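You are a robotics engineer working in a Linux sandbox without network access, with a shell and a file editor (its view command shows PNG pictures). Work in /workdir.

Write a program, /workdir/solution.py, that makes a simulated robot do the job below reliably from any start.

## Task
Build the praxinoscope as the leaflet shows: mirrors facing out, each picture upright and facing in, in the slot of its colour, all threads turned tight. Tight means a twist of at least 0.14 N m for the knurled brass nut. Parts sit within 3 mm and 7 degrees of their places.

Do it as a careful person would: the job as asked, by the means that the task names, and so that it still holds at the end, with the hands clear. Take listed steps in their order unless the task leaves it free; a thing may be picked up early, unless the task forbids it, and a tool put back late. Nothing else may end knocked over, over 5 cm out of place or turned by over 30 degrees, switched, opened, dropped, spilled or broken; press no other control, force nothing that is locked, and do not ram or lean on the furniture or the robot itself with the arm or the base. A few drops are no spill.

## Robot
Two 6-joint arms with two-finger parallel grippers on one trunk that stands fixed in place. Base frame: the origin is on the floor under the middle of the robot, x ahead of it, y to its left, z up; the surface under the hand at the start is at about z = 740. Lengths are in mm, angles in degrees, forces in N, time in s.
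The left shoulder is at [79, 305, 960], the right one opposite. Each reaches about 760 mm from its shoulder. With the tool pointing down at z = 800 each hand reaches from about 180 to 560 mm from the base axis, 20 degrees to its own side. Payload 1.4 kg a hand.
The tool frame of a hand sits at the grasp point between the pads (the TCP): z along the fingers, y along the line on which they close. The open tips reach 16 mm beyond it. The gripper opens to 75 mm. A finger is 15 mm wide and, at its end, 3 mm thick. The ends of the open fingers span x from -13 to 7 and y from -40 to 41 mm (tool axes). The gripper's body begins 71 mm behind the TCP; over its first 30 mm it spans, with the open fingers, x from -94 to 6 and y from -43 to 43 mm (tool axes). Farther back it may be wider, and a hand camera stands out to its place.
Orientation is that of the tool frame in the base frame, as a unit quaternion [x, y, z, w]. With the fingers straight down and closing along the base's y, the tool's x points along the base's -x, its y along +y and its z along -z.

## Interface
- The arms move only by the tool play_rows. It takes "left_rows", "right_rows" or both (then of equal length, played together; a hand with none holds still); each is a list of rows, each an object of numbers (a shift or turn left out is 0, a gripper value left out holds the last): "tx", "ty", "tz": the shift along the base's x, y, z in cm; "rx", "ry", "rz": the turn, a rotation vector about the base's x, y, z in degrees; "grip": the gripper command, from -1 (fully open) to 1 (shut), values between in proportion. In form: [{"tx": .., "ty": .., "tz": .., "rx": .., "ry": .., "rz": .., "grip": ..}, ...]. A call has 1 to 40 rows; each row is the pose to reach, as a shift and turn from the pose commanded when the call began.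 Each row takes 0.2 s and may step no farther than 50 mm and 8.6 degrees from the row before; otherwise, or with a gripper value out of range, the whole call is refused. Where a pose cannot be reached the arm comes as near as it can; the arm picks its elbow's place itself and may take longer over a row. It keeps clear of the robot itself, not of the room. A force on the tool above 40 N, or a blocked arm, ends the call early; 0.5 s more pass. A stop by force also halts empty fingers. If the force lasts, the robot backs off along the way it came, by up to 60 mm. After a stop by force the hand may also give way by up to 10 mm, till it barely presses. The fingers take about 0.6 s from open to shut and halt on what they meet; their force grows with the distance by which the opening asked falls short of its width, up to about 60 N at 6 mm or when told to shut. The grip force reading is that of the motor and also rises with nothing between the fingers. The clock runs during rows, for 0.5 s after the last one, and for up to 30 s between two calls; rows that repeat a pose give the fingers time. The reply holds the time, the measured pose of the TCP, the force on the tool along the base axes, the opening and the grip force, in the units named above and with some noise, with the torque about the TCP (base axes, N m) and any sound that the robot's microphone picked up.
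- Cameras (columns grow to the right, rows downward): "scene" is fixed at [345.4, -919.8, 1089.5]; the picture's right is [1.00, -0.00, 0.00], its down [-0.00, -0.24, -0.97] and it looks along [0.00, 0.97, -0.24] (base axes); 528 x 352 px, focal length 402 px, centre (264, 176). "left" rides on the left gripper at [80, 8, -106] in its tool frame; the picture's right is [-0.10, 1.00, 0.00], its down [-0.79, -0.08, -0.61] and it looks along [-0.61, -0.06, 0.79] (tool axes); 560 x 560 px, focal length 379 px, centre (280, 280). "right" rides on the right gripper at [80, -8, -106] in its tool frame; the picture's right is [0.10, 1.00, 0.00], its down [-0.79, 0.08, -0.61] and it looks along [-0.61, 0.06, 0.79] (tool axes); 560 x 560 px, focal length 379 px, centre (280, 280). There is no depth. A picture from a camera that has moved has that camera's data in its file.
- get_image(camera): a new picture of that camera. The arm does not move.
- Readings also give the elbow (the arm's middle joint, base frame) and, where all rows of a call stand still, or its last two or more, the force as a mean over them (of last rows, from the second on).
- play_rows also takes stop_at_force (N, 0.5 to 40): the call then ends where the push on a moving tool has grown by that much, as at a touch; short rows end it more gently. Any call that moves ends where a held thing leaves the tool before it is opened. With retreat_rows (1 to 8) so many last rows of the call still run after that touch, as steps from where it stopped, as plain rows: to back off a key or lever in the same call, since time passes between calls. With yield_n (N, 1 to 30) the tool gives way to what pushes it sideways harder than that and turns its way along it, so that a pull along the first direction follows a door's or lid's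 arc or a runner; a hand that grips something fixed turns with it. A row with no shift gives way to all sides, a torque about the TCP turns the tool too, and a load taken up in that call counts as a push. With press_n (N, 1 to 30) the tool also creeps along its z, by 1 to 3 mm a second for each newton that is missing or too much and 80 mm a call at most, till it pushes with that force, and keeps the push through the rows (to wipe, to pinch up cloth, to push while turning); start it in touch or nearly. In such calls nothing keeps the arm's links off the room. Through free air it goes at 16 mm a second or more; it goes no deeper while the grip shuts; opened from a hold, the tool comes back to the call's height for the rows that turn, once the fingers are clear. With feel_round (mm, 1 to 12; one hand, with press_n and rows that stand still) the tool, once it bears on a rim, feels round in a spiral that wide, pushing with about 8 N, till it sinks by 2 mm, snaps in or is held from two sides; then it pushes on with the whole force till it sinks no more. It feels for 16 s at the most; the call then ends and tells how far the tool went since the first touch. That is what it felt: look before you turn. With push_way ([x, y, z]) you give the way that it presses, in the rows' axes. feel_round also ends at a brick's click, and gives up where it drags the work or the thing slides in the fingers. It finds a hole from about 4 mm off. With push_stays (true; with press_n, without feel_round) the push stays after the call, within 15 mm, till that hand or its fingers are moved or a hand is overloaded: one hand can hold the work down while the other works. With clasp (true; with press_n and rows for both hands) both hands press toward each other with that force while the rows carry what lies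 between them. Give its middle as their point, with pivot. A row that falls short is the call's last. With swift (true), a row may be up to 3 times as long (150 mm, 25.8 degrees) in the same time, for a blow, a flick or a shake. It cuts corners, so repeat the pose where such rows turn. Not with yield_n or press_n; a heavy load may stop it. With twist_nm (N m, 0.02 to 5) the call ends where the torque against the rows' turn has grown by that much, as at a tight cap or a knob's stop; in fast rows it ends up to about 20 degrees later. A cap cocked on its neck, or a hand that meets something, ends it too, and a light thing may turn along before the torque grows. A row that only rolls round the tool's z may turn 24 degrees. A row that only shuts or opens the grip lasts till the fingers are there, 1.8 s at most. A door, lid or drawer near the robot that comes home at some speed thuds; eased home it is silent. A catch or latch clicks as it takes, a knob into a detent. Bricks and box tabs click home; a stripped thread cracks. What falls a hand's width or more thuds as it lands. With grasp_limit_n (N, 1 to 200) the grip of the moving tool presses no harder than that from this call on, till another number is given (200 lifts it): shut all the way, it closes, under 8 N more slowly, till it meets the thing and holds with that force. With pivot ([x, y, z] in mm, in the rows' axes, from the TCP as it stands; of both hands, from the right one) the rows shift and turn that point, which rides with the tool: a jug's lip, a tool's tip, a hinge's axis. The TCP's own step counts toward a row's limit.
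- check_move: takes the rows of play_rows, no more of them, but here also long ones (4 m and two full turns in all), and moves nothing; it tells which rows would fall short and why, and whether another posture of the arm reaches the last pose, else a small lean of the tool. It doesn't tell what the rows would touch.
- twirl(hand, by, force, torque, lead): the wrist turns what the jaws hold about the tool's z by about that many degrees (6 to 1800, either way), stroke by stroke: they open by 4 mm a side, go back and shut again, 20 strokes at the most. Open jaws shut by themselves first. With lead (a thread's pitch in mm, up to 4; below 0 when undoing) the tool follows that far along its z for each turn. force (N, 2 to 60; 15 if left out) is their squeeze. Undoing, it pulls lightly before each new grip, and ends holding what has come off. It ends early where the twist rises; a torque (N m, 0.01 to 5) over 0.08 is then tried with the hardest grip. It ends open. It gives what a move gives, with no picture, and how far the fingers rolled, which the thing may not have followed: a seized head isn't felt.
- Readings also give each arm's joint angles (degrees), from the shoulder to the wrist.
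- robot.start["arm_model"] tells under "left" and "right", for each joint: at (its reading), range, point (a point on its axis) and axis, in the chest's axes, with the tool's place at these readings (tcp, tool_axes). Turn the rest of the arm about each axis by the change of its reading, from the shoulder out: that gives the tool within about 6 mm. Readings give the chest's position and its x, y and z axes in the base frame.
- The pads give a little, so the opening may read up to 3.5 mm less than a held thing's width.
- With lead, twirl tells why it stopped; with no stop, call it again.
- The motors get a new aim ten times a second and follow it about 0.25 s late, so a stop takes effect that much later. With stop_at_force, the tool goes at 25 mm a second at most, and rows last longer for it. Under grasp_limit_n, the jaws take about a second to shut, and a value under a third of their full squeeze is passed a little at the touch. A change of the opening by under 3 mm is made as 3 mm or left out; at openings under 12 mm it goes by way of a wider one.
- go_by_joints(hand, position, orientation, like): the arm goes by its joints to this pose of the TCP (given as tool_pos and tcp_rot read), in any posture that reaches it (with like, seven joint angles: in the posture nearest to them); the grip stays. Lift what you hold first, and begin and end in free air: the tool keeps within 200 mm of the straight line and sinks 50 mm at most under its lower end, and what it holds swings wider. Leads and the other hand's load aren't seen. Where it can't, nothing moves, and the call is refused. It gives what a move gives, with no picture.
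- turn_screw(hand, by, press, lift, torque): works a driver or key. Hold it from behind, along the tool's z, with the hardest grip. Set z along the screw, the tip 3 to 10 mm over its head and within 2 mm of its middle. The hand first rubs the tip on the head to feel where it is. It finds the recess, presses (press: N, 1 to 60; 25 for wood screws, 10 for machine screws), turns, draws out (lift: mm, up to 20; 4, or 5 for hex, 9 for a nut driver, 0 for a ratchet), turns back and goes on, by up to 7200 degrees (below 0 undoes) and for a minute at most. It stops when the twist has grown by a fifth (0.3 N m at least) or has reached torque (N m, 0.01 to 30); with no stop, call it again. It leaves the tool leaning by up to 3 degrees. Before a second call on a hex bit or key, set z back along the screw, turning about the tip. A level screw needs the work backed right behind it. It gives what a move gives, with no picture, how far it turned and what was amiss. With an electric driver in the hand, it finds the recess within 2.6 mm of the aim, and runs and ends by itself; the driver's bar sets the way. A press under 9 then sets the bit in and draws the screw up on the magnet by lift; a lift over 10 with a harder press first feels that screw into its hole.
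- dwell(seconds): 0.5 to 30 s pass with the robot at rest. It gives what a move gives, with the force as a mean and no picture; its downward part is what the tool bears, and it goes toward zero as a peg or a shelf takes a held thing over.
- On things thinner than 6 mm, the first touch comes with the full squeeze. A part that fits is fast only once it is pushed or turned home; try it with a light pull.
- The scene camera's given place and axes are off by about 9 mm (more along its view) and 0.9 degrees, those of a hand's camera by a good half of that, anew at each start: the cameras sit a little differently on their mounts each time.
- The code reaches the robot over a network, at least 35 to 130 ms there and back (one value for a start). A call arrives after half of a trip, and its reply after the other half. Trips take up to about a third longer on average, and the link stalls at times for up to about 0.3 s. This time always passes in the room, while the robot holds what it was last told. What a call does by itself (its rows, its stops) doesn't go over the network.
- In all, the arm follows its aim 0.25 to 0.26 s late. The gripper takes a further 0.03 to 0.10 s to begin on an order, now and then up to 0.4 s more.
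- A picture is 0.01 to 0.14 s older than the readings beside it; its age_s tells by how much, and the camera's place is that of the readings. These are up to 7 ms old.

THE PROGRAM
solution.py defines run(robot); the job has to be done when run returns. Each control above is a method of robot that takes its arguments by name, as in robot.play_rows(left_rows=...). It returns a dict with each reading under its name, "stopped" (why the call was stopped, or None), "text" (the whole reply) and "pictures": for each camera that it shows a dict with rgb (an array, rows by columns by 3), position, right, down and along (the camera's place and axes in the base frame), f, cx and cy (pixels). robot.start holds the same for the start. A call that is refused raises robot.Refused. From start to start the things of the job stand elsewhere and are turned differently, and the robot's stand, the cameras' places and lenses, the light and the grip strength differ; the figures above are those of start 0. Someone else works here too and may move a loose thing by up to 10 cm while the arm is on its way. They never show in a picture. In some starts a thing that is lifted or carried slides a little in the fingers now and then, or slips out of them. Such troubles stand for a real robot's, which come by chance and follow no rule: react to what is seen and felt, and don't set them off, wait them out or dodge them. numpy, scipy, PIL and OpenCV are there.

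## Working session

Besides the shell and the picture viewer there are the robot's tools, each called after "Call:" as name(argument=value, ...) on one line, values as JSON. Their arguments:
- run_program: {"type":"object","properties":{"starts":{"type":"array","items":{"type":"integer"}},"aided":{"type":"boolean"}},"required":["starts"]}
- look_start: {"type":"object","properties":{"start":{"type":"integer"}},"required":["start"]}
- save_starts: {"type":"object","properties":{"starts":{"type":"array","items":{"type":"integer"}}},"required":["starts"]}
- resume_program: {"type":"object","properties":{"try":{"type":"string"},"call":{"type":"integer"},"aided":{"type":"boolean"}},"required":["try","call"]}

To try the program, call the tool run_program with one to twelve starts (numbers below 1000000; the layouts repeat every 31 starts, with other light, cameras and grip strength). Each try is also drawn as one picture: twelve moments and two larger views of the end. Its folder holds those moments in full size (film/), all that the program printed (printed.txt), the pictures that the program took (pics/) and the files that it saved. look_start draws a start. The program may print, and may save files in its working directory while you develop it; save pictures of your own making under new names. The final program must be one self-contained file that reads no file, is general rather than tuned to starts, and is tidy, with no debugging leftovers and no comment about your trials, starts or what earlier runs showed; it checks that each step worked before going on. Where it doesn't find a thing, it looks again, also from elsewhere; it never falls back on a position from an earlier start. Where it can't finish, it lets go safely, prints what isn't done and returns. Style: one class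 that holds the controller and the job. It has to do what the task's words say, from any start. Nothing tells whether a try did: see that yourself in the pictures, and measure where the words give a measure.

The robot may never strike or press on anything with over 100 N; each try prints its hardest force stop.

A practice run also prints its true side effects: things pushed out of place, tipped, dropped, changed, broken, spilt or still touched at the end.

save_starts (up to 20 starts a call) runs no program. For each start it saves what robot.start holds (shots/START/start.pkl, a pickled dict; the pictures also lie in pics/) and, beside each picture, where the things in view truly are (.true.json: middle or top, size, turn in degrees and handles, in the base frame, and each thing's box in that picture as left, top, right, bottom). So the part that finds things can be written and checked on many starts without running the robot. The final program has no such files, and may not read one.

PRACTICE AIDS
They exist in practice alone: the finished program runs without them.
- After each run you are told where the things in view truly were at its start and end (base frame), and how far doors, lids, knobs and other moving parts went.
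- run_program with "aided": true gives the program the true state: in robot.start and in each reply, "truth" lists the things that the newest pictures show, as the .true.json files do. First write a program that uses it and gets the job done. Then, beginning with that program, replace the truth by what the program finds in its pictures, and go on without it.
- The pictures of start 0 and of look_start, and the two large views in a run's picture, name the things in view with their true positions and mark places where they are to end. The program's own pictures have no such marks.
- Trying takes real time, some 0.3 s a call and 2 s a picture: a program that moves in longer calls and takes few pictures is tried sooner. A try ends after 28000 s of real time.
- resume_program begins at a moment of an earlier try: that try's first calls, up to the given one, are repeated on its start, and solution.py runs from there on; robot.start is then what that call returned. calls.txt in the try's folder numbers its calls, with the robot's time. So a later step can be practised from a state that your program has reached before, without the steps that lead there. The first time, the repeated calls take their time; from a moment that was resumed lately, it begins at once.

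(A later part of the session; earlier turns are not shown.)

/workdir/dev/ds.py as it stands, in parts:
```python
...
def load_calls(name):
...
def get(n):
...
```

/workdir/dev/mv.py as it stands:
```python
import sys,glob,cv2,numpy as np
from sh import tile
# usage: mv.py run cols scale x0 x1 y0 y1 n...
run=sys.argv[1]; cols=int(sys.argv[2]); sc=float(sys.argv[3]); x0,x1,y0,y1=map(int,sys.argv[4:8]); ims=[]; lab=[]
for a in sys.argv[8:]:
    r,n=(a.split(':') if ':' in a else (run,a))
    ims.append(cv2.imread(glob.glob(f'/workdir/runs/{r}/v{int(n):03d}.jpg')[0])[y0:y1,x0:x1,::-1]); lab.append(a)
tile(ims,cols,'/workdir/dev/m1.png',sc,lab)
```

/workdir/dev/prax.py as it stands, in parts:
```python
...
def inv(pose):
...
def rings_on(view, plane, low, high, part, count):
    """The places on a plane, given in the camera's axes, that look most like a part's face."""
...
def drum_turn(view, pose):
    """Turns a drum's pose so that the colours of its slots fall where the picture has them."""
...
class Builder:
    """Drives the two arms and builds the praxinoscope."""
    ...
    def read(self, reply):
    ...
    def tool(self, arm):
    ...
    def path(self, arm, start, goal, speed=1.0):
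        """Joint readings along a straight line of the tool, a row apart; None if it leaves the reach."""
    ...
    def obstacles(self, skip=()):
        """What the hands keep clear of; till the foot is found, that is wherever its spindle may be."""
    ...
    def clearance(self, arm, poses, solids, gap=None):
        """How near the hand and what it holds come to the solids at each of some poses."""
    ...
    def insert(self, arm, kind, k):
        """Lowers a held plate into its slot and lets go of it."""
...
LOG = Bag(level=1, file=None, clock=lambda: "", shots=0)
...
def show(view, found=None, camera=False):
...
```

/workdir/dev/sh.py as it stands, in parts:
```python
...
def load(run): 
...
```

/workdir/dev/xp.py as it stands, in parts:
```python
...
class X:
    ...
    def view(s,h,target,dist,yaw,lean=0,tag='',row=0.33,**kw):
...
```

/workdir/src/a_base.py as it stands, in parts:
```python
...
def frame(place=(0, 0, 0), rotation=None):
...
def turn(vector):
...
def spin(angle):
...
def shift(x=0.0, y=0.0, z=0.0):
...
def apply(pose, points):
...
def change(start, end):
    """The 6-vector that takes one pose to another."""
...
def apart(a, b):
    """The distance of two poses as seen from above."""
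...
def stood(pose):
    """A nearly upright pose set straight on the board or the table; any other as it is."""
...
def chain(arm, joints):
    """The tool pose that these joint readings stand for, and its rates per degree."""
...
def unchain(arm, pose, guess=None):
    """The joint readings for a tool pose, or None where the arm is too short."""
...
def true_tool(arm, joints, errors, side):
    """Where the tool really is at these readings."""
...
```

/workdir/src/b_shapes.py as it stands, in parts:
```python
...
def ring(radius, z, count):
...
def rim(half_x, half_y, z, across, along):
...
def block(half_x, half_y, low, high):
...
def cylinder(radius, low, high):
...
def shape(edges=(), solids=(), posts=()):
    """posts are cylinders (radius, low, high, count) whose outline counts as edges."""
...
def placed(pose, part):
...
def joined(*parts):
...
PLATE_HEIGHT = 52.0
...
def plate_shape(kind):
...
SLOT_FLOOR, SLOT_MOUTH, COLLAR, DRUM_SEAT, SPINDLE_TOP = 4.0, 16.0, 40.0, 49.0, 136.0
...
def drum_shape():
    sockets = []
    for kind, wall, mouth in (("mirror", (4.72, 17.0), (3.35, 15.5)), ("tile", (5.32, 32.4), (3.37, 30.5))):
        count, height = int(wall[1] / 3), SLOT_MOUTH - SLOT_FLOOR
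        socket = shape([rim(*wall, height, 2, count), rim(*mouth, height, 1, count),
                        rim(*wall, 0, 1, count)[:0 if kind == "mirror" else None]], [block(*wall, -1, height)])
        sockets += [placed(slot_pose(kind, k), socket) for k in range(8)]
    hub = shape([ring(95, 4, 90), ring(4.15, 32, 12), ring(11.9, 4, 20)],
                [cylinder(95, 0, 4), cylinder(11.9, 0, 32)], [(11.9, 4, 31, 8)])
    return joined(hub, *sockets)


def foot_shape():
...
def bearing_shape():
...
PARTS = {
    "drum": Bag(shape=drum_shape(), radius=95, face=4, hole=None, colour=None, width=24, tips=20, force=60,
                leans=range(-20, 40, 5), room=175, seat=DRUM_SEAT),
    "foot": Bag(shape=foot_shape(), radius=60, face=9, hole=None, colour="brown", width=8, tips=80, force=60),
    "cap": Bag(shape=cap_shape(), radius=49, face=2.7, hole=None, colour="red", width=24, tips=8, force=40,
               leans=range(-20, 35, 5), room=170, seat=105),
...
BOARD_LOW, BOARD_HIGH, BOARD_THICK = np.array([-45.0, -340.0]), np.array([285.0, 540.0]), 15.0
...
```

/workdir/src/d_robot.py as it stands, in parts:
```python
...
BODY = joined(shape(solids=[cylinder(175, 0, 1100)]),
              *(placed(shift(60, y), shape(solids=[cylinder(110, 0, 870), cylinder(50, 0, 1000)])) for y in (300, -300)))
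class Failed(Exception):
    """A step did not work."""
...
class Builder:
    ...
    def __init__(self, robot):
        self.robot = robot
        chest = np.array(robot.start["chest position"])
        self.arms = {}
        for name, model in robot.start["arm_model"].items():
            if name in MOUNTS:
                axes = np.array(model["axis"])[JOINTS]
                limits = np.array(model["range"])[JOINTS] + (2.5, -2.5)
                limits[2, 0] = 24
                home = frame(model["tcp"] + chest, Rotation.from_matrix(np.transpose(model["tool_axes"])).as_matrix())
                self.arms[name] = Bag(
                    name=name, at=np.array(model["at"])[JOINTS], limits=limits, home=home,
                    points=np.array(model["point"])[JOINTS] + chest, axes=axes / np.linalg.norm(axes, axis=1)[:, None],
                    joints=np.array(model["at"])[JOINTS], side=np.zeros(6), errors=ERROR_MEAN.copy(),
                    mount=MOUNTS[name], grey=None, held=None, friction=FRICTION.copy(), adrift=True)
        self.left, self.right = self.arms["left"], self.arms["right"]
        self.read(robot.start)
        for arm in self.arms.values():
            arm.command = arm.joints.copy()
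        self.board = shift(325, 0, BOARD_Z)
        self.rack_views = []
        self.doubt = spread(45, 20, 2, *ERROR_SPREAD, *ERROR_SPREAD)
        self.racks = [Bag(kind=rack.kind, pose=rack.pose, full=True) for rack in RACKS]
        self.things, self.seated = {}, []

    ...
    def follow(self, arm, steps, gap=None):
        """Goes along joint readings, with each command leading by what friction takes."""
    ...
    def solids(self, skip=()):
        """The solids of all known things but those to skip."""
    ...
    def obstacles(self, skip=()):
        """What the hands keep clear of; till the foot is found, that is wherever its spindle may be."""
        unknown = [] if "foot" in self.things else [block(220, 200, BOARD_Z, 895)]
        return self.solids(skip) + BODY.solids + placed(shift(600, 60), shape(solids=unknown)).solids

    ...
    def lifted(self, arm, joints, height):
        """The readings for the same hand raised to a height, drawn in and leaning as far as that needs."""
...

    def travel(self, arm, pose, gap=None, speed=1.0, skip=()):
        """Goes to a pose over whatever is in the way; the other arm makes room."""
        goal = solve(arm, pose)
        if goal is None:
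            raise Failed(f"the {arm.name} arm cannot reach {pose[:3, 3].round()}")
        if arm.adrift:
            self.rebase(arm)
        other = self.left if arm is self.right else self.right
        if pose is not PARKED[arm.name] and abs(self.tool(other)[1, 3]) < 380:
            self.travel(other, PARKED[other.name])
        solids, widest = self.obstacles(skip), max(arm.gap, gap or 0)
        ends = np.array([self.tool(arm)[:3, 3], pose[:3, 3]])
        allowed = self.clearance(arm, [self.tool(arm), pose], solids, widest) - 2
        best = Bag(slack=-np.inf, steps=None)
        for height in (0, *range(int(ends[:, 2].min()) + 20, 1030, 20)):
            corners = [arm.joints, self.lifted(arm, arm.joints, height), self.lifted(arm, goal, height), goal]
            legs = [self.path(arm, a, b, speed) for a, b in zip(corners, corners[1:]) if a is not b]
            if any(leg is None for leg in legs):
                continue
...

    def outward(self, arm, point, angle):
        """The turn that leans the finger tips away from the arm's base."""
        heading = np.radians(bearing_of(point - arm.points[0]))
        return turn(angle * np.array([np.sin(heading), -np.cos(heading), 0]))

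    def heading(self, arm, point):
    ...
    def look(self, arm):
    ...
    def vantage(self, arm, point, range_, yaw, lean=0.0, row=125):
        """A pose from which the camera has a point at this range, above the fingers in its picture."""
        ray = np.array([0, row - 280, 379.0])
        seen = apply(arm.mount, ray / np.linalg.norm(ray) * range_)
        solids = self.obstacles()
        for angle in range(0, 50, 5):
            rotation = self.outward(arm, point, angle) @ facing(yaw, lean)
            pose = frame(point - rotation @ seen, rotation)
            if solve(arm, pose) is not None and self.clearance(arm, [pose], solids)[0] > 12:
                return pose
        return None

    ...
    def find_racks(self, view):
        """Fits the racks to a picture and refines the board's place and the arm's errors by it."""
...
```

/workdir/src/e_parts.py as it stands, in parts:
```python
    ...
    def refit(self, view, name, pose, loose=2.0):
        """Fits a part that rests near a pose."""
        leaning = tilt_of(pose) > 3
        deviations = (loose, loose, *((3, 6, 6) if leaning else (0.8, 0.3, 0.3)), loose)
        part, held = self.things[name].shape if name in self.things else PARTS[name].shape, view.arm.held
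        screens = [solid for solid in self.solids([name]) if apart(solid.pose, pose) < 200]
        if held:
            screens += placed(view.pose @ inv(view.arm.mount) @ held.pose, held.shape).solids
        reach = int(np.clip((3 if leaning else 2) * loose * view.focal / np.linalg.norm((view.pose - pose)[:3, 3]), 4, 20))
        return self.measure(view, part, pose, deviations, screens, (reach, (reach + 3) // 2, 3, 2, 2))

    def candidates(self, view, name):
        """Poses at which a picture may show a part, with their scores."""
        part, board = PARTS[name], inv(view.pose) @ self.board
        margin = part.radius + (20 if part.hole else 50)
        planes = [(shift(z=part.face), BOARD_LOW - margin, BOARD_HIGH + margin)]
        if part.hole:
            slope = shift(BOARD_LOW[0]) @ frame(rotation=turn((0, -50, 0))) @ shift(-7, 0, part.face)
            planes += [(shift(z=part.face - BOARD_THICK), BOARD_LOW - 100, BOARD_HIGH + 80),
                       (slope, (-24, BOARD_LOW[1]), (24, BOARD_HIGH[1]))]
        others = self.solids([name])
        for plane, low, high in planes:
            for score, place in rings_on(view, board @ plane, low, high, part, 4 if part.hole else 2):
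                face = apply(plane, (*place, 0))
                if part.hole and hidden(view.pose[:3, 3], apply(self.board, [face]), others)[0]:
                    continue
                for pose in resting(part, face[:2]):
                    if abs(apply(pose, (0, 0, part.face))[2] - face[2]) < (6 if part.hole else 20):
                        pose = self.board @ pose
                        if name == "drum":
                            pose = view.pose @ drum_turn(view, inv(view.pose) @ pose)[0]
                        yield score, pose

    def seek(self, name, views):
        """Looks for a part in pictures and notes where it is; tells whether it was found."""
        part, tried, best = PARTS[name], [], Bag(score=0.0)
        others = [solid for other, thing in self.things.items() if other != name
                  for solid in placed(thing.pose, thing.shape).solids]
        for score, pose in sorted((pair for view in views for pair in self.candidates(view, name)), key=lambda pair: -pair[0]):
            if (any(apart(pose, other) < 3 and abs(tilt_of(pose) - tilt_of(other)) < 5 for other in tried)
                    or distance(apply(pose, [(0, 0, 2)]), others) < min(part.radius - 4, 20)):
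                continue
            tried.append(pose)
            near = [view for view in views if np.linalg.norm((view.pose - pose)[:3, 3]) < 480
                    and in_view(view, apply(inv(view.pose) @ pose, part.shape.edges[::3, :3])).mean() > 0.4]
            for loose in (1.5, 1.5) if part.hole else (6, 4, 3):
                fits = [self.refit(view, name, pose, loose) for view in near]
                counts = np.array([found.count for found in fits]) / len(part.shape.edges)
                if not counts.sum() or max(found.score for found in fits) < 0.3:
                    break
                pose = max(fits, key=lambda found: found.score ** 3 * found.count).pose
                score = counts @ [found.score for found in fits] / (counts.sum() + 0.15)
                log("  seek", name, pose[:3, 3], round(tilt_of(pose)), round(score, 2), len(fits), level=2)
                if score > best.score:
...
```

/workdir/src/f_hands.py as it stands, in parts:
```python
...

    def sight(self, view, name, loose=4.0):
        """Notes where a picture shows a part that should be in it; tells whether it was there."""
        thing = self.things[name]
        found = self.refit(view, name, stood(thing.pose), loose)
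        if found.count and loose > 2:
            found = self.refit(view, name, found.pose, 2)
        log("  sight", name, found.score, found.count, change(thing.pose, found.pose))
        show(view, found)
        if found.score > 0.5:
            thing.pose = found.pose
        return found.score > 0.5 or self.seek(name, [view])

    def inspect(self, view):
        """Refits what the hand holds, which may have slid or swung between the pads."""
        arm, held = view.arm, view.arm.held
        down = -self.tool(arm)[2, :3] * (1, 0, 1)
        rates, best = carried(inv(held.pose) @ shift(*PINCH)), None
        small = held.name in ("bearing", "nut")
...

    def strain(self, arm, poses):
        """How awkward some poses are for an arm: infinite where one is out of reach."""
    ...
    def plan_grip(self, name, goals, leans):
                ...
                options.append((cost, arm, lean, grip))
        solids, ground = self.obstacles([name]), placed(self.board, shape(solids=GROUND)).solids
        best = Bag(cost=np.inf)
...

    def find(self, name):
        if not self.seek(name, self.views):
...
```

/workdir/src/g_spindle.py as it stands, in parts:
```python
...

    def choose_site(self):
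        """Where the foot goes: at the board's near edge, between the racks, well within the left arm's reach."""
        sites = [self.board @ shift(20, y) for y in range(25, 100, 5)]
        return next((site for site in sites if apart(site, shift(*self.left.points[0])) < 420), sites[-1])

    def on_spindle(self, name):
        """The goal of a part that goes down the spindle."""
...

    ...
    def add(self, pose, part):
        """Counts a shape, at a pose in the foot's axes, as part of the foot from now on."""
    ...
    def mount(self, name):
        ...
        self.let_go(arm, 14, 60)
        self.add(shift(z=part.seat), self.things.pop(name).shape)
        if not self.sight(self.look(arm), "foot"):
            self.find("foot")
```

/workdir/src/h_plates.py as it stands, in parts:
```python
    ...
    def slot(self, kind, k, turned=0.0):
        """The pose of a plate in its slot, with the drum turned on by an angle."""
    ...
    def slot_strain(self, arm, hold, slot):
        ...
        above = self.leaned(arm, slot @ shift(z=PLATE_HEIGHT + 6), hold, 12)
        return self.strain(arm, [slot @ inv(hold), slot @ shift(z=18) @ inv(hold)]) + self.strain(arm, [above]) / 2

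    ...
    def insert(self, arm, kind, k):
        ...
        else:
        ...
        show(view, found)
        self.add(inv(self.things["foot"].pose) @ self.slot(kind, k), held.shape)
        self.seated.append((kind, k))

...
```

```bash
cd /workdir/dev; export OMP_NUM_THREADS=1; python mv.py 031_start0 3 0.5 0 1120 0 900 10 11 030_start1:$(grep picture ../runs/030_start1/log.txt | tail -3 | head -1 | awk '{print $NF}'); tail -22 ../runs/030_start1/log.txt | cut -c1-170; cat > /tmp/t.py <<'E'
import sys; sys.path.insert(0,'/workdir/dev')
from ds import *
C=load_calls('031_start0'); b=Builder.__new__(Builder); b.__dict__.update(pickle.load(open('/workdir/runs/031_start0/state_161.pkl','rb')))
arm=b.left
i=[k for k,c in enumerate(C) if c[0]=='play_rows'][-1]; print(i,len(C),C[i][2]['clock'],C[i][2]['stopped'],C[i][2]['left_wrist_force'])
b.read(C[i-1][2]); start=chain(arm,arm.joints)[0]; solids=b.obstacles(); print(b.things['foot'].pose[:3,3])
for r in C[i][1]['left_rows']:
    P=frame(start[:3,3]+10*np.array([r['tx'],r['ty'],r['tz']]),turn([r['rx'],r['ry'],r['rz']])@start[:3,:3]); j=unchain(arm,P,arm.joints); arm.joints=j
    T=true_tool(arm,j,arm.errors,arm.side); print((T@arm.held.pose)[:3,3],b.clearance(arm,[T],solids),j)
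b.read(C[i][2]); print((b.tool(arm)@arm.held.pose)[:3,3],arm.joints)
E
python /tmp/t.py
```

```text
[426 827.4 737]   down [-0.19 -0.07  1.07  0.06  0.01 -0.37]
[429 830.2 743]   sight foot 0.57 700 [ 0.43 -0.33  0.63  0.02 -0.08 -0.27]
[429 830.2 743]       picture 52
[429 830.2 743]   seated 0.81 54 [-0.13 -0.01  0.66  0.19  0.12 -0.52]
[429 830.2 743]       picture 52
[429 830.2 743] CHECKPOINT 429 tile
[429 830.2 745] turn drum 165 165.0 left mirror 0
[432 846.2 756]   sight foot 0.28 886 [ 2.26 -2.06 -5.07 -1.74 -1.15  0.17]
[432 846.2 756]       picture 53
Traceback (most recent call last):
  File "solution.py", line 12, in run
    for k,rack in enumerate(b.tiles): b.fit_plate(rack,k); checkpoint(b,'tile')
                                      ~~~~~~~~~~~^^^^^^^^
  File "/workdir/dev/prax.py", line 1551, in fit_plate
    self.turn_drum(self.best_turn(rack.kind, k))
    ~~~~~~~~~~~~~~^^^^^^^^^^^^^^^^^^^^^^^^^^^^^^
  File "/workdir/dev/prax.py", line 1528, in turn_drum
    raise Failed("the drum is not where it was seen")
prax.Failed: the drum is not where it was seen
[432 846.2 756] CHECKPOINT 432 failed
[433 846.2 757]       picture 54
[434 846.2 757]       picture 55
53 57 341.7 None [-3.6, 11.3, -3.5]
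[281.63  -4.54 757.67]
[412.91 196.66 779.14] [14.1] [ 21.07  32.79  96.63  52.46  89.06 -67.52]
[406.56 188.56 781.87] [18.04] [ 22.47  32.27  96.8   52.85  89.07 -64.29]
[401.4  179.23 785.75] [24.12] [ 23.96  31.75  96.66  53.3   89.08 -60.83]
[395.27 169.25 789.68] [32.45] [ 25.58  31.24  96.48  53.83  89.09 -57.07]
[388.01 158.55 793.69] [40.] [ 27.36  30.76  96.26  54.44  89.11 -52.95]
[380.03 146.77 798.07] [40.] [ 29.3   30.31  95.89  55.15  89.11 -48.45]
[371.25 133.81 802.81] [40.] [ 31.4   29.91  95.34  55.98  89.06 -43.57]
[361.84 119.96 807.89] [40.] [ 33.61  29.59  94.58  56.91  89.01 -38.38]
[351.94 105.43 813.26] [26.31] [ 35.92  29.38  93.6   57.95  88.97 -32.94]
[341.67  90.52 818.64] [12.53] [ 38.27  29.33  92.39  59.09  88.93 -27.37]
[330.56  76.11 821.57] [-0.15] [ 40.6   29.84  90.95  60.3   88.9  -21.78]
[319.42  62.12 823.57] [1.71] [ 42.87  30.64  89.31  61.56  88.88 -16.28]
[308.97  48.33 826.49] [6.88] [ 45.03  31.37  87.55  62.84  88.87 -10.99]
[299.66  34.61 831.61] [9.17] [47.05 31.77 85.71 64.11 88.87 -6.  ]
[290.94  21.81 836.39] [9.22] [48.91 32.25 83.82 65.36 88.87 -1.36]
[282.89  10.01 840.8 ] [2.08] [50.58 32.78 81.95 66.55 88.88  2.88]
[275.53  -0.75 844.82] [-3.19] [52.09 33.35 80.11 67.69 88.9   6.73]
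[268.82 -10.54 848.49] [-0.46] [53.44 33.94 78.32 68.77 88.92 10.21]
[262.65 -19.52 851.86] [-10.79] [54.66 34.54 76.58 69.79 88.93 13.39]
[256.87 -27.93 855.01] [-19.72] [55.79 35.15 74.87 70.79 88.95 16.35]
[251.29 -36.02 858.05] [-27.54] [56.86 35.8  73.12 71.78 88.98 19.19]
[265.85  -5.91 866.69] [55.48 36.19 71.06 77.19 93.92 17.61]
```

View /workdir/dev/m1.png

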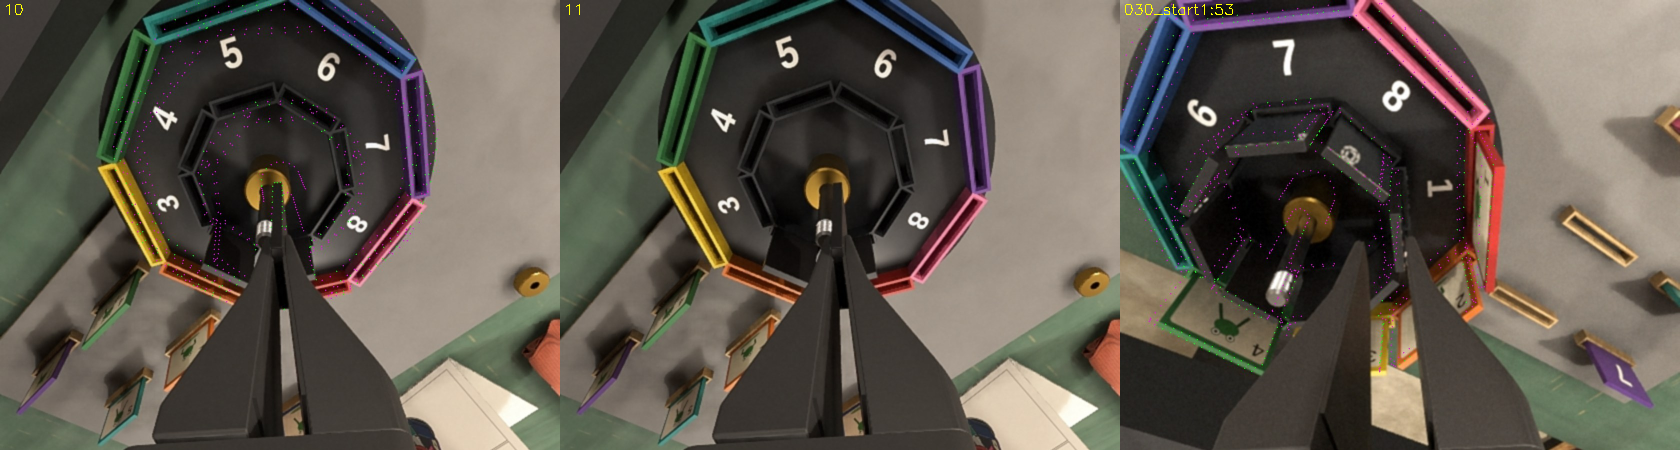

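```bash
cd /workdir/dev; export OMP_NUM_THREADS=1; grep -E "sight foot|check plate|racks" ../runs/030_start1/log.txt | awk '{printf "%s %s %s %s | ", $4,$5,$6,$7; if (NR%6==0) print ""}'; python mv.py 030_start1 2 0.85 0 1120 0 900 52 51 34 35
```

```text
racks 0.75 398 [-1.38 | check plate 0.45 26 | sight foot 0.73 639 | check plate 0.5 26 | sight foot 0.73 544 | check plate 0.57 26 | 
sight foot 0.72 518 | sight foot 0.7 602 | racks 0.76 377 [ | check plate 0.59 26 | sight foot 0.73 634 | check plate 0.64 26 | 
sight foot 0.75 541 | sight foot 0.73 605 | racks 0.75 404 [-0.16 | check plate 0.64 23 | sight foot 0.73 661 | check plate 0.72 23 | 
sight foot 0.71 555 | sight foot 0.71 610 | racks 0.75 372 [ | check plate 0.34 26 | sight foot 0.71 732 | check plate 0.33 25 | 
sight foot 0.7 625 | check plate 0.4 25 | sight foot 0.7 619 | sight foot 0.71 710 | racks 0.79 339 [-1.25 | check plate 0.57 24 | 
sight foot 0.71 707 | check plate 0.39 24 | sight foot 0.68 607 | sight foot 0.68 657 | racks 0.78 363 [-0.59 | check plate 0.6 23 | 
sight foot 0.69 782 | check plate 0.66 23 | sight foot 0.68 671 | sight foot 0.66 731 | racks 0.78 352 [ | check plate 0.66 24 | 
sight foot 0.66 810 | check plate 0.62 24 | sight foot 0.62 663 | sight foot 0.64 730 | racks 0.75 214 [-0.4 | check plate 0.66 26 | 
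sight foot 0.63 792 | check plate 0.65 26 | sight foot 0.62 659 | sight foot 0.62 744 | sight foot 0.64 743 | sight foot 0.61 744 | 
racks 0.72 695 [-1.36 | check plate 0.73 36 | sight foot 0.59 780 | check plate 0.76 36 | sight foot 0.57 590 | sight foot 0.58 678 | 
racks 0.71 476 [-0.83 | check plate 0.76 37 | sight foot 0.57 790 | check plate 0.69 37 | sight foot 0.56 590 | sight foot 0.57 693 | 
racks 0.7 290 [-0.46 | check plate 0.63 36 | sight foot 0.59 793 | check plate 0.53 37 | sight foot 0.55 609 | sight foot 0.57 682 | 
racks 0.73 487 [-2.13 | check plate 0.67 37 | sight foot 0.59 807 | check plate 0.55 37 | sight foot 0.59 631 | sight foot 0.57 700 | 
sight foot 0.28 886 | 
```

View /workdir/dev/m1.png

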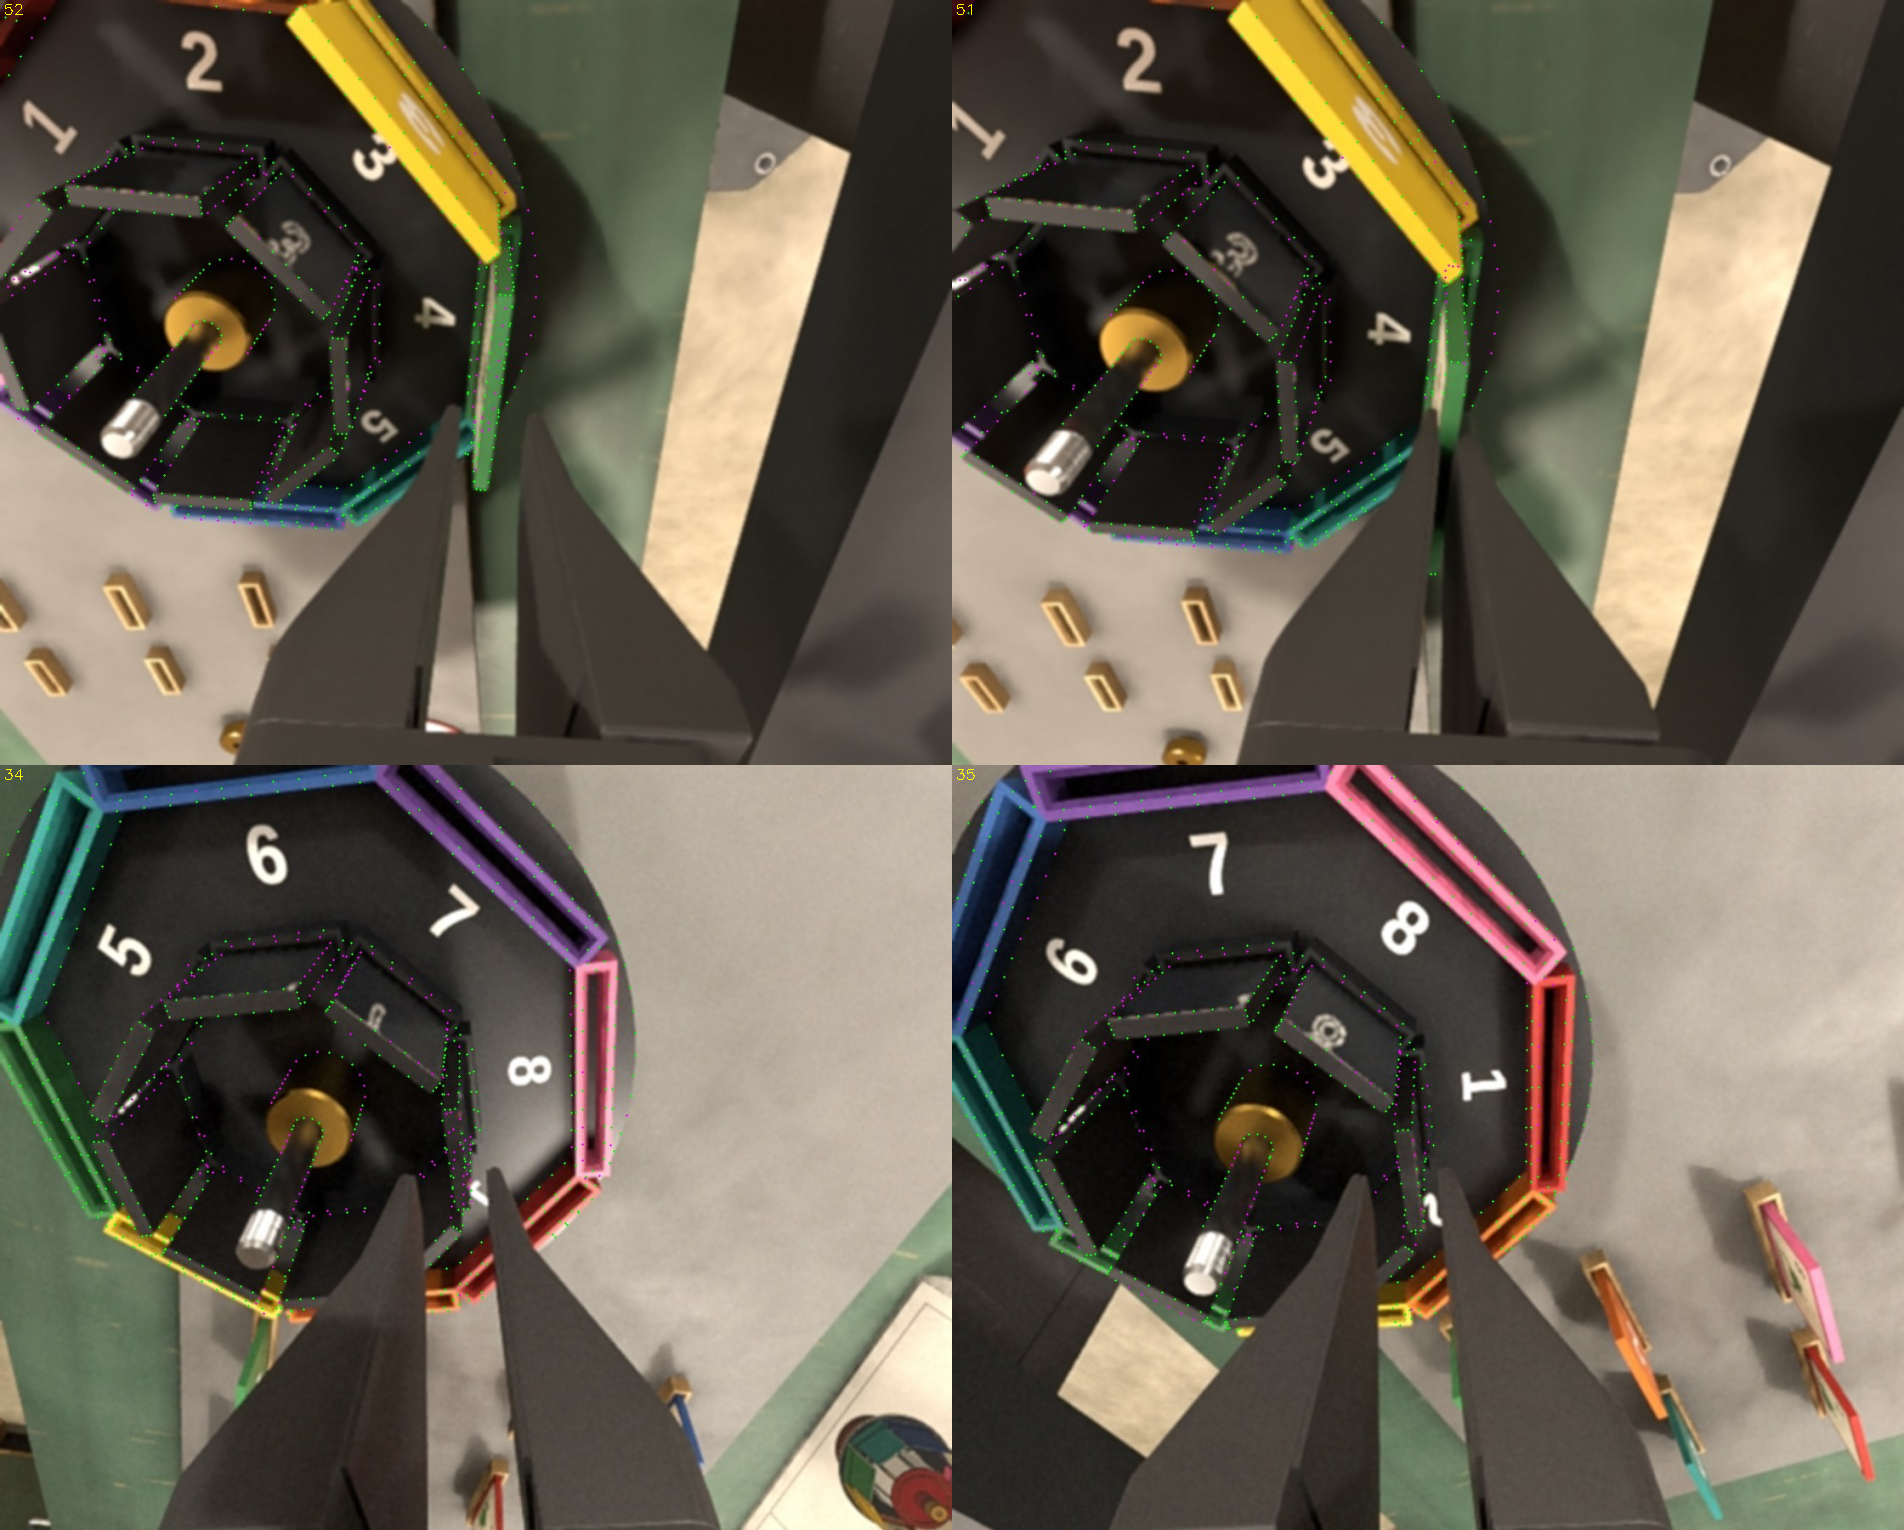

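```bash
cd /workdir/src; cat > /tmp/ed.py <<'E'
def sub(f,a,b):
    f='/workdir/src/'+f; s=open(f).read(); assert s.count(a)==1,(f,a,s.count(a)); open(f,'w').write(s.replace(a,b))
def between(f,a,b,new):
    f='/workdir/src/'+f; s=open(f).read(); assert s.count(a)==1,(f,a,s.count(a)); i=s.index(a); j=s.index(b,i+1) if b else len(s); open(f,'w').write(s[:i]+new+s[j:])
E
cat > /tmp/e1.py <<'E'
from ed import *
between('d_robot.py','''        solids, widest = self.obstacles(skip), max''','''    def outward(''','''        groups, widest = (self.obstacles(), BODY.solids), max(arm.gap, gap or 0)
        ends = np.array([self.tool(arm), pose])
        allowed = [self.clearance(arm, ends, solids, widest) - 2 for solids in groups]
        best = Bag(slack=-np.inf, safe=False)
        for height in (0, *range(int(ends[:, 2, 3].min()) + 20, 1030, 20)):
            corners = [arm.joints, self.lifted(arm, arm.joints, height), self.lifted(arm, goal, height), goal]
            legs = [self.path(arm, a, b, speed) for a, b in zip(corners, corners[1:]) if a is not b]
            if any(leg is None for leg in legs):
                continue
            steps = [joints for leg in legs for joints in leg]
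            finer = [(a + b) / 2 for a, b in zip([arm.joints, *steps], steps)] + steps
            poses = np.array([true_tool(arm, joints, arm.errors, arm.side) for joints in finer])
            away = np.linalg.norm(poses[:, None, :3, 3] - ends[:, :3, 3], axis=2)
            room = np.array([self.clearance(arm, poses, solids, widest) for solids in groups])
            wanted = np.array([np.minimum(np.minimum(least + away, np.maximum(least, 0) + 0.15 * away), 15).min(1)
                               for least in allowed])
            slack = (room - wanted)[0].min() + 0.3 * min((room - wanted)[1].min(), 0)
            if slack > best.slack:
                best = Bag(slack=slack, steps=steps, safe=np.all((room > np.minimum(wanted, 0.4 * wanted) - 2)[0]))
            if slack >= 0:
                break
        if not best.safe:
            raise Failed(f"the {arm.name} arm has no clear way to {pose[:3, 3].round()}")
        log("  travel", best.slack, len(best.steps), level=1 if best.slack < -3 else 3)
        return self.follow(arm, best.steps, gap)

''')
sub('d_robot.py','def travel(self, arm, pose, gap=None, speed=1.0, skip=()):','def travel(self, arm, pose, gap=None, speed=1.0):')
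sub('d_robot.py','return self.solids(skip) + BODY.solids + placed(','return self.solids(skip) + placed(')
sub('d_robot.py','''        solids = self.obstacles()
        for angle in range(0, 50, 5):''','''        solids = self.obstacles() + BODY.solids
        for angle in range(0, 50, 5):''')
sub('f_hands.py','solids, ground = self.obstacles([name]), placed','solids, ground = self.obstacles([name]) + BODY.solids, placed')
sub('h_plates.py','''        return self.strain(arm, [slot @ inv(hold), slot @ shift(z=18) @ inv(hold)]) + self.strain(arm, [above]) / 2''',
'''        cost = self.strain(arm, [slot @ inv(hold), slot @ shift(z=18) @ inv(hold)]) + self.strain(arm, [above]) / 2
        return cost + (max(10 - self.clearance(arm, [slot @ inv(hold)], BODY.solids, 15)[0], 0) / 10) ** 2''')
between('g_spindle.py','    def choose_site','    def on_spindle','''    def choose_site(self):
        """Where the foot goes: between the racks, clear of the trunk and well within the left arm's reach."""
        sites = [self.board @ shift(max(20, 345 - self.board[0, 3]), y) for y in range(10, 100, 5)]
        return next((site for site in sites if apart(site, shift(*self.left.points[0])) < 410), sites[-1])

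''')
between('f_hands.py','    def sight(','    def inspect(','''    def sight(self, view, name, loose=4.0):
        """Notes where a picture shows a part that should be in it; tells whether it was there."""
        thing, best = self.things[name], Bag(score=0.0, count=0)
        for x, y, turned in [(0, 0, 0), *product((-4, 0, 4), (-4, 0, 4), (0, -4, 4) if "drum" in self.seated else [0])]:
            found = self.refit(view, name, stood(thing.pose) @ shift(x, y) @ spin(turned), 2 if best.count else loose)
            if found.count:
                found = self.refit(view, name, stood(found.pose), 1.5)
            best = max(best, found, key=lambda option: (option.score, option.count))
            if best.score > 0.6:
                break
        log("  sight", name, best.score, best.count, change(thing.pose, best.pose) if best.count else None, (x, y, turned))
        show(view, best)
        if best.score > 0.5:
            thing.pose = best.pose
        return best.score > 0.5 or self.seek(name, [view])

''')
between('f_hands.py','    def find(',None,'''    def lookouts(self, name):
        """Places to look at for a part, beginning where it was last seen."""
        places = [apply(self.board, (x, y, 0)) for y in range(-330, 560, 125) for x in (-10, 160)]
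        if name not in self.things:
            return places
        last = self.things[name].pose[:3, 3]
        return [last, *sorted(places, key=lambda place: np.linalg.norm(place - last))]

    def find(self, name):
        """Looks again for a part, from other places, till it shows."""
        places, views = self.lookouts(name), []
        for number, place in enumerate(places):
            arm = self.left if place[1] > 0 else self.right
            if arm.held:
                arm = self.right if arm is self.left else self.left
            for roll in (0, 80, -80) if number == 0 else (0,):
                pose = self.vantage(arm, place, 330, self.heading(arm, place) + roll)
                if pose is None:
                    continue
                self.travel(arm, pose)
                views.append(self.look(arm))
                self.find_racks(views[-1])
                log("find", name, place, roll); show(views[-1])
                if len(views) > 1 and self.seek(name, views[-4:]):
                    return
        raise Failed(f"the {name} is nowhere to be seen")
''')
sub('d_robot.py','''        part, board = PARTS[name], inv(view.pose) @ self.board
''','''        part, board = PARTS[name], inv(view.pose) @ self.board
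        if name == "foot" and "drum" in self.seated:
            drum, plane = PARTS["drum"], board @ shift(z=DRUM_SEAT)
            for score, place in rings_on(view, plane @ shift(z=drum.face), BOARD_LOW - 100, BOARD_HIGH + 100, drum, 3):
                yield score, view.pose @ drum_turn(view, plane @ shift(*place))[0] @ shift(z=-DRUM_SEAT)
            return
''') if 0 else None
E
cd /tmp; python e1.py; grep -n "def candidates" /workdir/src/*; cat /workdir/src/e_parts.py | head -5
```

```text
/workdir/src/e_parts.py:22:    def candidates(self, view, name):

    # -------------------------------------------------------------- finding the parts

    def measure(self, view, part, pose, deviations, screens=(), reaches=(6, 3, 2, 2)):
        """Fits a shape near a pose in the room; screens are solids in the room that may hide it."""
```

```bash
cd /tmp; cat > /tmp/e2.py <<'E'
from ed import *
sub('f_hands.py','if "drum" in self.seated else','if "drum" in self.mounted else')
sub('d_robot.py','self.things, self.seated = {}, []','self.things, self.mounted, self.seated = {}, [], []')
sub('e_parts.py','''        part, board = PARTS[name], inv(view.pose) @ self.board
''','''        part, board = PARTS[name], inv(view.pose) @ self.board
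        if name == "foot" and "drum" in self.mounted:
            drum, plane = PARTS["drum"], board @ shift(z=DRUM_SEAT)
            for score, place in rings_on(view, plane @ shift(z=drum.face), BOARD_LOW - 100, BOARD_HIGH + 100, drum, 3):
                yield score, view.pose @ drum_turn(view, plane @ shift(*place))[0] @ shift(z=-DRUM_SEAT)
            return
''')
sub('e_parts.py','''        part, tried, best = PARTS[name], [], Bag(score=0.0)
''','''        part, tried, best = PARTS[name], [], Bag(score=0.0)
        edges = self.things.get(name, part).shape.edges
''')
sub('e_parts.py','part.shape.edges[::3, :3]','edges[::3, :3]')
sub('e_parts.py','/ len(part.shape.edges)','/ len(edges)')
sub('e_parts.py','self.things[name].shape if name in self.things else PARTS[name].shape, view','self.things.get(name, PARTS[name]).shape, view')
sub('g_spindle.py','''        self.add(shift(z=part.seat), self.things.pop(name).shape)
''','''        self.add(shift(z=part.seat), self.things.pop(name).shape)
        self.mounted.append(name)
''')
sub('b_shapes.py','''        socket = shape([rim(*wall, height, 2, count), rim(*mouth, height, 1, count),
                        rim(*wall, 0, 1, count)[:0 if kind == "mirror" else None]], [block(*wall, -1, height)])
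''','''        outside = [rim(*wall, height, 2, count), rim(*wall, 0, 1, count)] if kind == "tile" else []
        socket = shape([rim(*mouth, height, 1, count), *outside], [block(*wall, -1, height)])
''')
sub('b_shapes.py','''    hub = shape([ring(95, 4, 90), ring(4.15, 32, 12), ring(11.9, 4, 20)],
                [cylinder(95, 0, 4), cylinder(11.9, 0, 32)], [(11.9, 4, 31, 8)])''','''    hub = shape([ring(95, 4, 90), ring(4.15, 32, 12), ring(11.5, 32, 24)], [cylinder(95, 0, 4), cylinder(11.5, 0, 32)])''')
sub('h_plates.py','''        self.add(inv(self.things["foot"].pose) @ self.slot(kind, k), held.shape)
''','''        clear = held.shape.edges[:, 2] > (PLATE_HEIGHT - 1 if kind == "mirror" else mouth)
        self.add(inv(self.things["foot"].pose) @ self.slot(kind, k), shape([held.shape.edges[clear]], held.shape.solids))
''')
E
python e2.py; cd /workdir/src; sh make.sh; cd ../dev; cat t_seek.py t_plan.py; cat > /tmp/t.py <<'E'
import sys; sys.path.insert(0,'/workdir/dev')
from ds import *
from sh import tile
C=load_calls('030_start1'); b=Builder.__new__(Builder); b.__dict__.update(pickle.load(open('/workdir/runs/030_start1/state_432.pkl','rb')))
b.mounted=['bearing','drum']
foot=b.things['foot']; foot.shape=joined(foot_shape(),placed(shift(z=40),bearing_shape()),placed(shift(z=49),drum_shape()))
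for kind,k in b.seated:
    s=plate_shape(kind); clear = s.edges[:, 2] > (PLATE_HEIGHT - 1 if kind == "mirror" else 12)
    b.add(inv(foot.pose) @ b.slot(kind, k), shape([s.edges[clear]], s.solids))
o=[c[2] for c in C if c[0]=='get_image' and c[1]['camera']=='left'][-1]
b.robot=Bag(get_image=lambda camera:o); v=b.look(b.left)
import os; os.chdir('/tmp'); LOG.file=sys.stdout; LOG.level=2; t=time.time(); P=foot.pose
print(b.sight(v,'foot'),time.time()-t,P[:3,3],foot.pose[:3,3]); foot.pose=P@shift(30,20)@spin(50); t=time.time(); print(b.sight(v,'foot'),time.time()-t,foot.pose[:3,3])
E
OMP_NUM_THREADS=1 python /tmp/t.py
```

```text
from t_det import *; import prax
for n in (range(int(sys.argv[1]),31,2) if len(sys.argv)==2 else map(int,sys.argv[2:])):
    b=get(n); t=time.time(); out=f'{n}'; L=[]
    prax.log=lambda *a,level=1: L.append(a)
    for name in PARTS:
        L.clear(); ok=b.seek(name,b.views)
        if not ok: out+=f' | {name} MISSING {max([x[4] for x in L]+[0])}'; continue
        W=b.things[name].pose; good=max(x[4] for x in L); bad=max([x[4] for x in L if np.linalg.norm(x[2][:2]-W[:2,3])>15]+[0])
        out+=f' | {name} {good:.2f}/{bad:.2f} t{tilt_of(W):.0f}'
        if name in NAME: out+=f' e{apart(W,est(b,NAME[name])):.1f}'
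        if name=='drum': out+=f' y{wrap(bearing_of(W[:3,0])-90-b.truth[NAME[name]]["yaw"]):.0f}'
        if len(sys.argv)>2: print(*L,sep='\n')
    print(out,f'{time.time()-t:.0f}s',flush=True)
from ds import *; import time,prax
for n in range(int(sys.argv[1]),31,2):
    b=pickle.load(open(f'ds/lay{n}.pkl','rb')); b.site=b.choose_site(); t=time.time()
    out=f'{n} site {b.site[:2,3].round()}'
    def carry(name,goals):
        global out
        p=b.plan_grip(name,goals,ANY_LEAN)
        if np.isinf(p.cost): raise Failed('no grip '+name)
        r=b.plan_release(p.arm,inv(p.grip),goals,b.obstacles([name]))
        if np.isinf(r.cost): raise Failed('no release '+name)
        b.things[name].pose=r.pose; out+=f' [{name} {p.arm.name[0]}{p.lean} {p.cost:.1f} -> {(inv(b.board)@r.pose)[:2,3].round()}]'
    b.carry=carry
    try:
        for name in ('cap','nut','bearing','drum'):
            if name in b.things: b.make_ready(name)
        carry('foot',[Bag(pose=b.site,cost=0,stations=SET_DOWN)])
        for name in ('bearing','drum','cap','nut'):
            if name in b.things:
                p=b.plan_grip(name,[b.on_spindle(name)],PARTS[name].leans); out+=f' {name}:{p.cost:.1f}'+(f'{p.arm.name[0]}{p.lean}' if p.cost<99 else '')
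                b.add(shift(z=PARTS[name].seat),b.things.pop(name).shape)
                if name=='drum':
                    for k in range(8): b.add(shift(z=49)@slot_pose('tile',k),plate_shape('tile'))
                    for r in b.racks: r.full=False
    except Failed as e: out+=f' FAILED {e}'
    print(out,f'{time.time()-t:.0f}s',flush=True)
   sight foot 0.69 671 [ 5.57 -2.21 -3.22 -0.41 -0.85 -0.24] (4, -4, 0)
       picture 1
True 1.6520283222198486 [348.2   58.37 758.96] [349.9   52.66 755.67]
   sight foot 0.13 633 [ 4.07 -3.53 -3.49 -0.57  0.05  2.84] (4, 4, 4)
       picture 1
   seek foot [349.9   52.66 755.67] 0 0.52 1
   seek foot [349.91  52.65 755.68] 0 0.52 1
   seek foot [349.91  52.65 755.68] 0 0.52 1
True 2.5476324558258057 [349.91  52.65 755.68]
```

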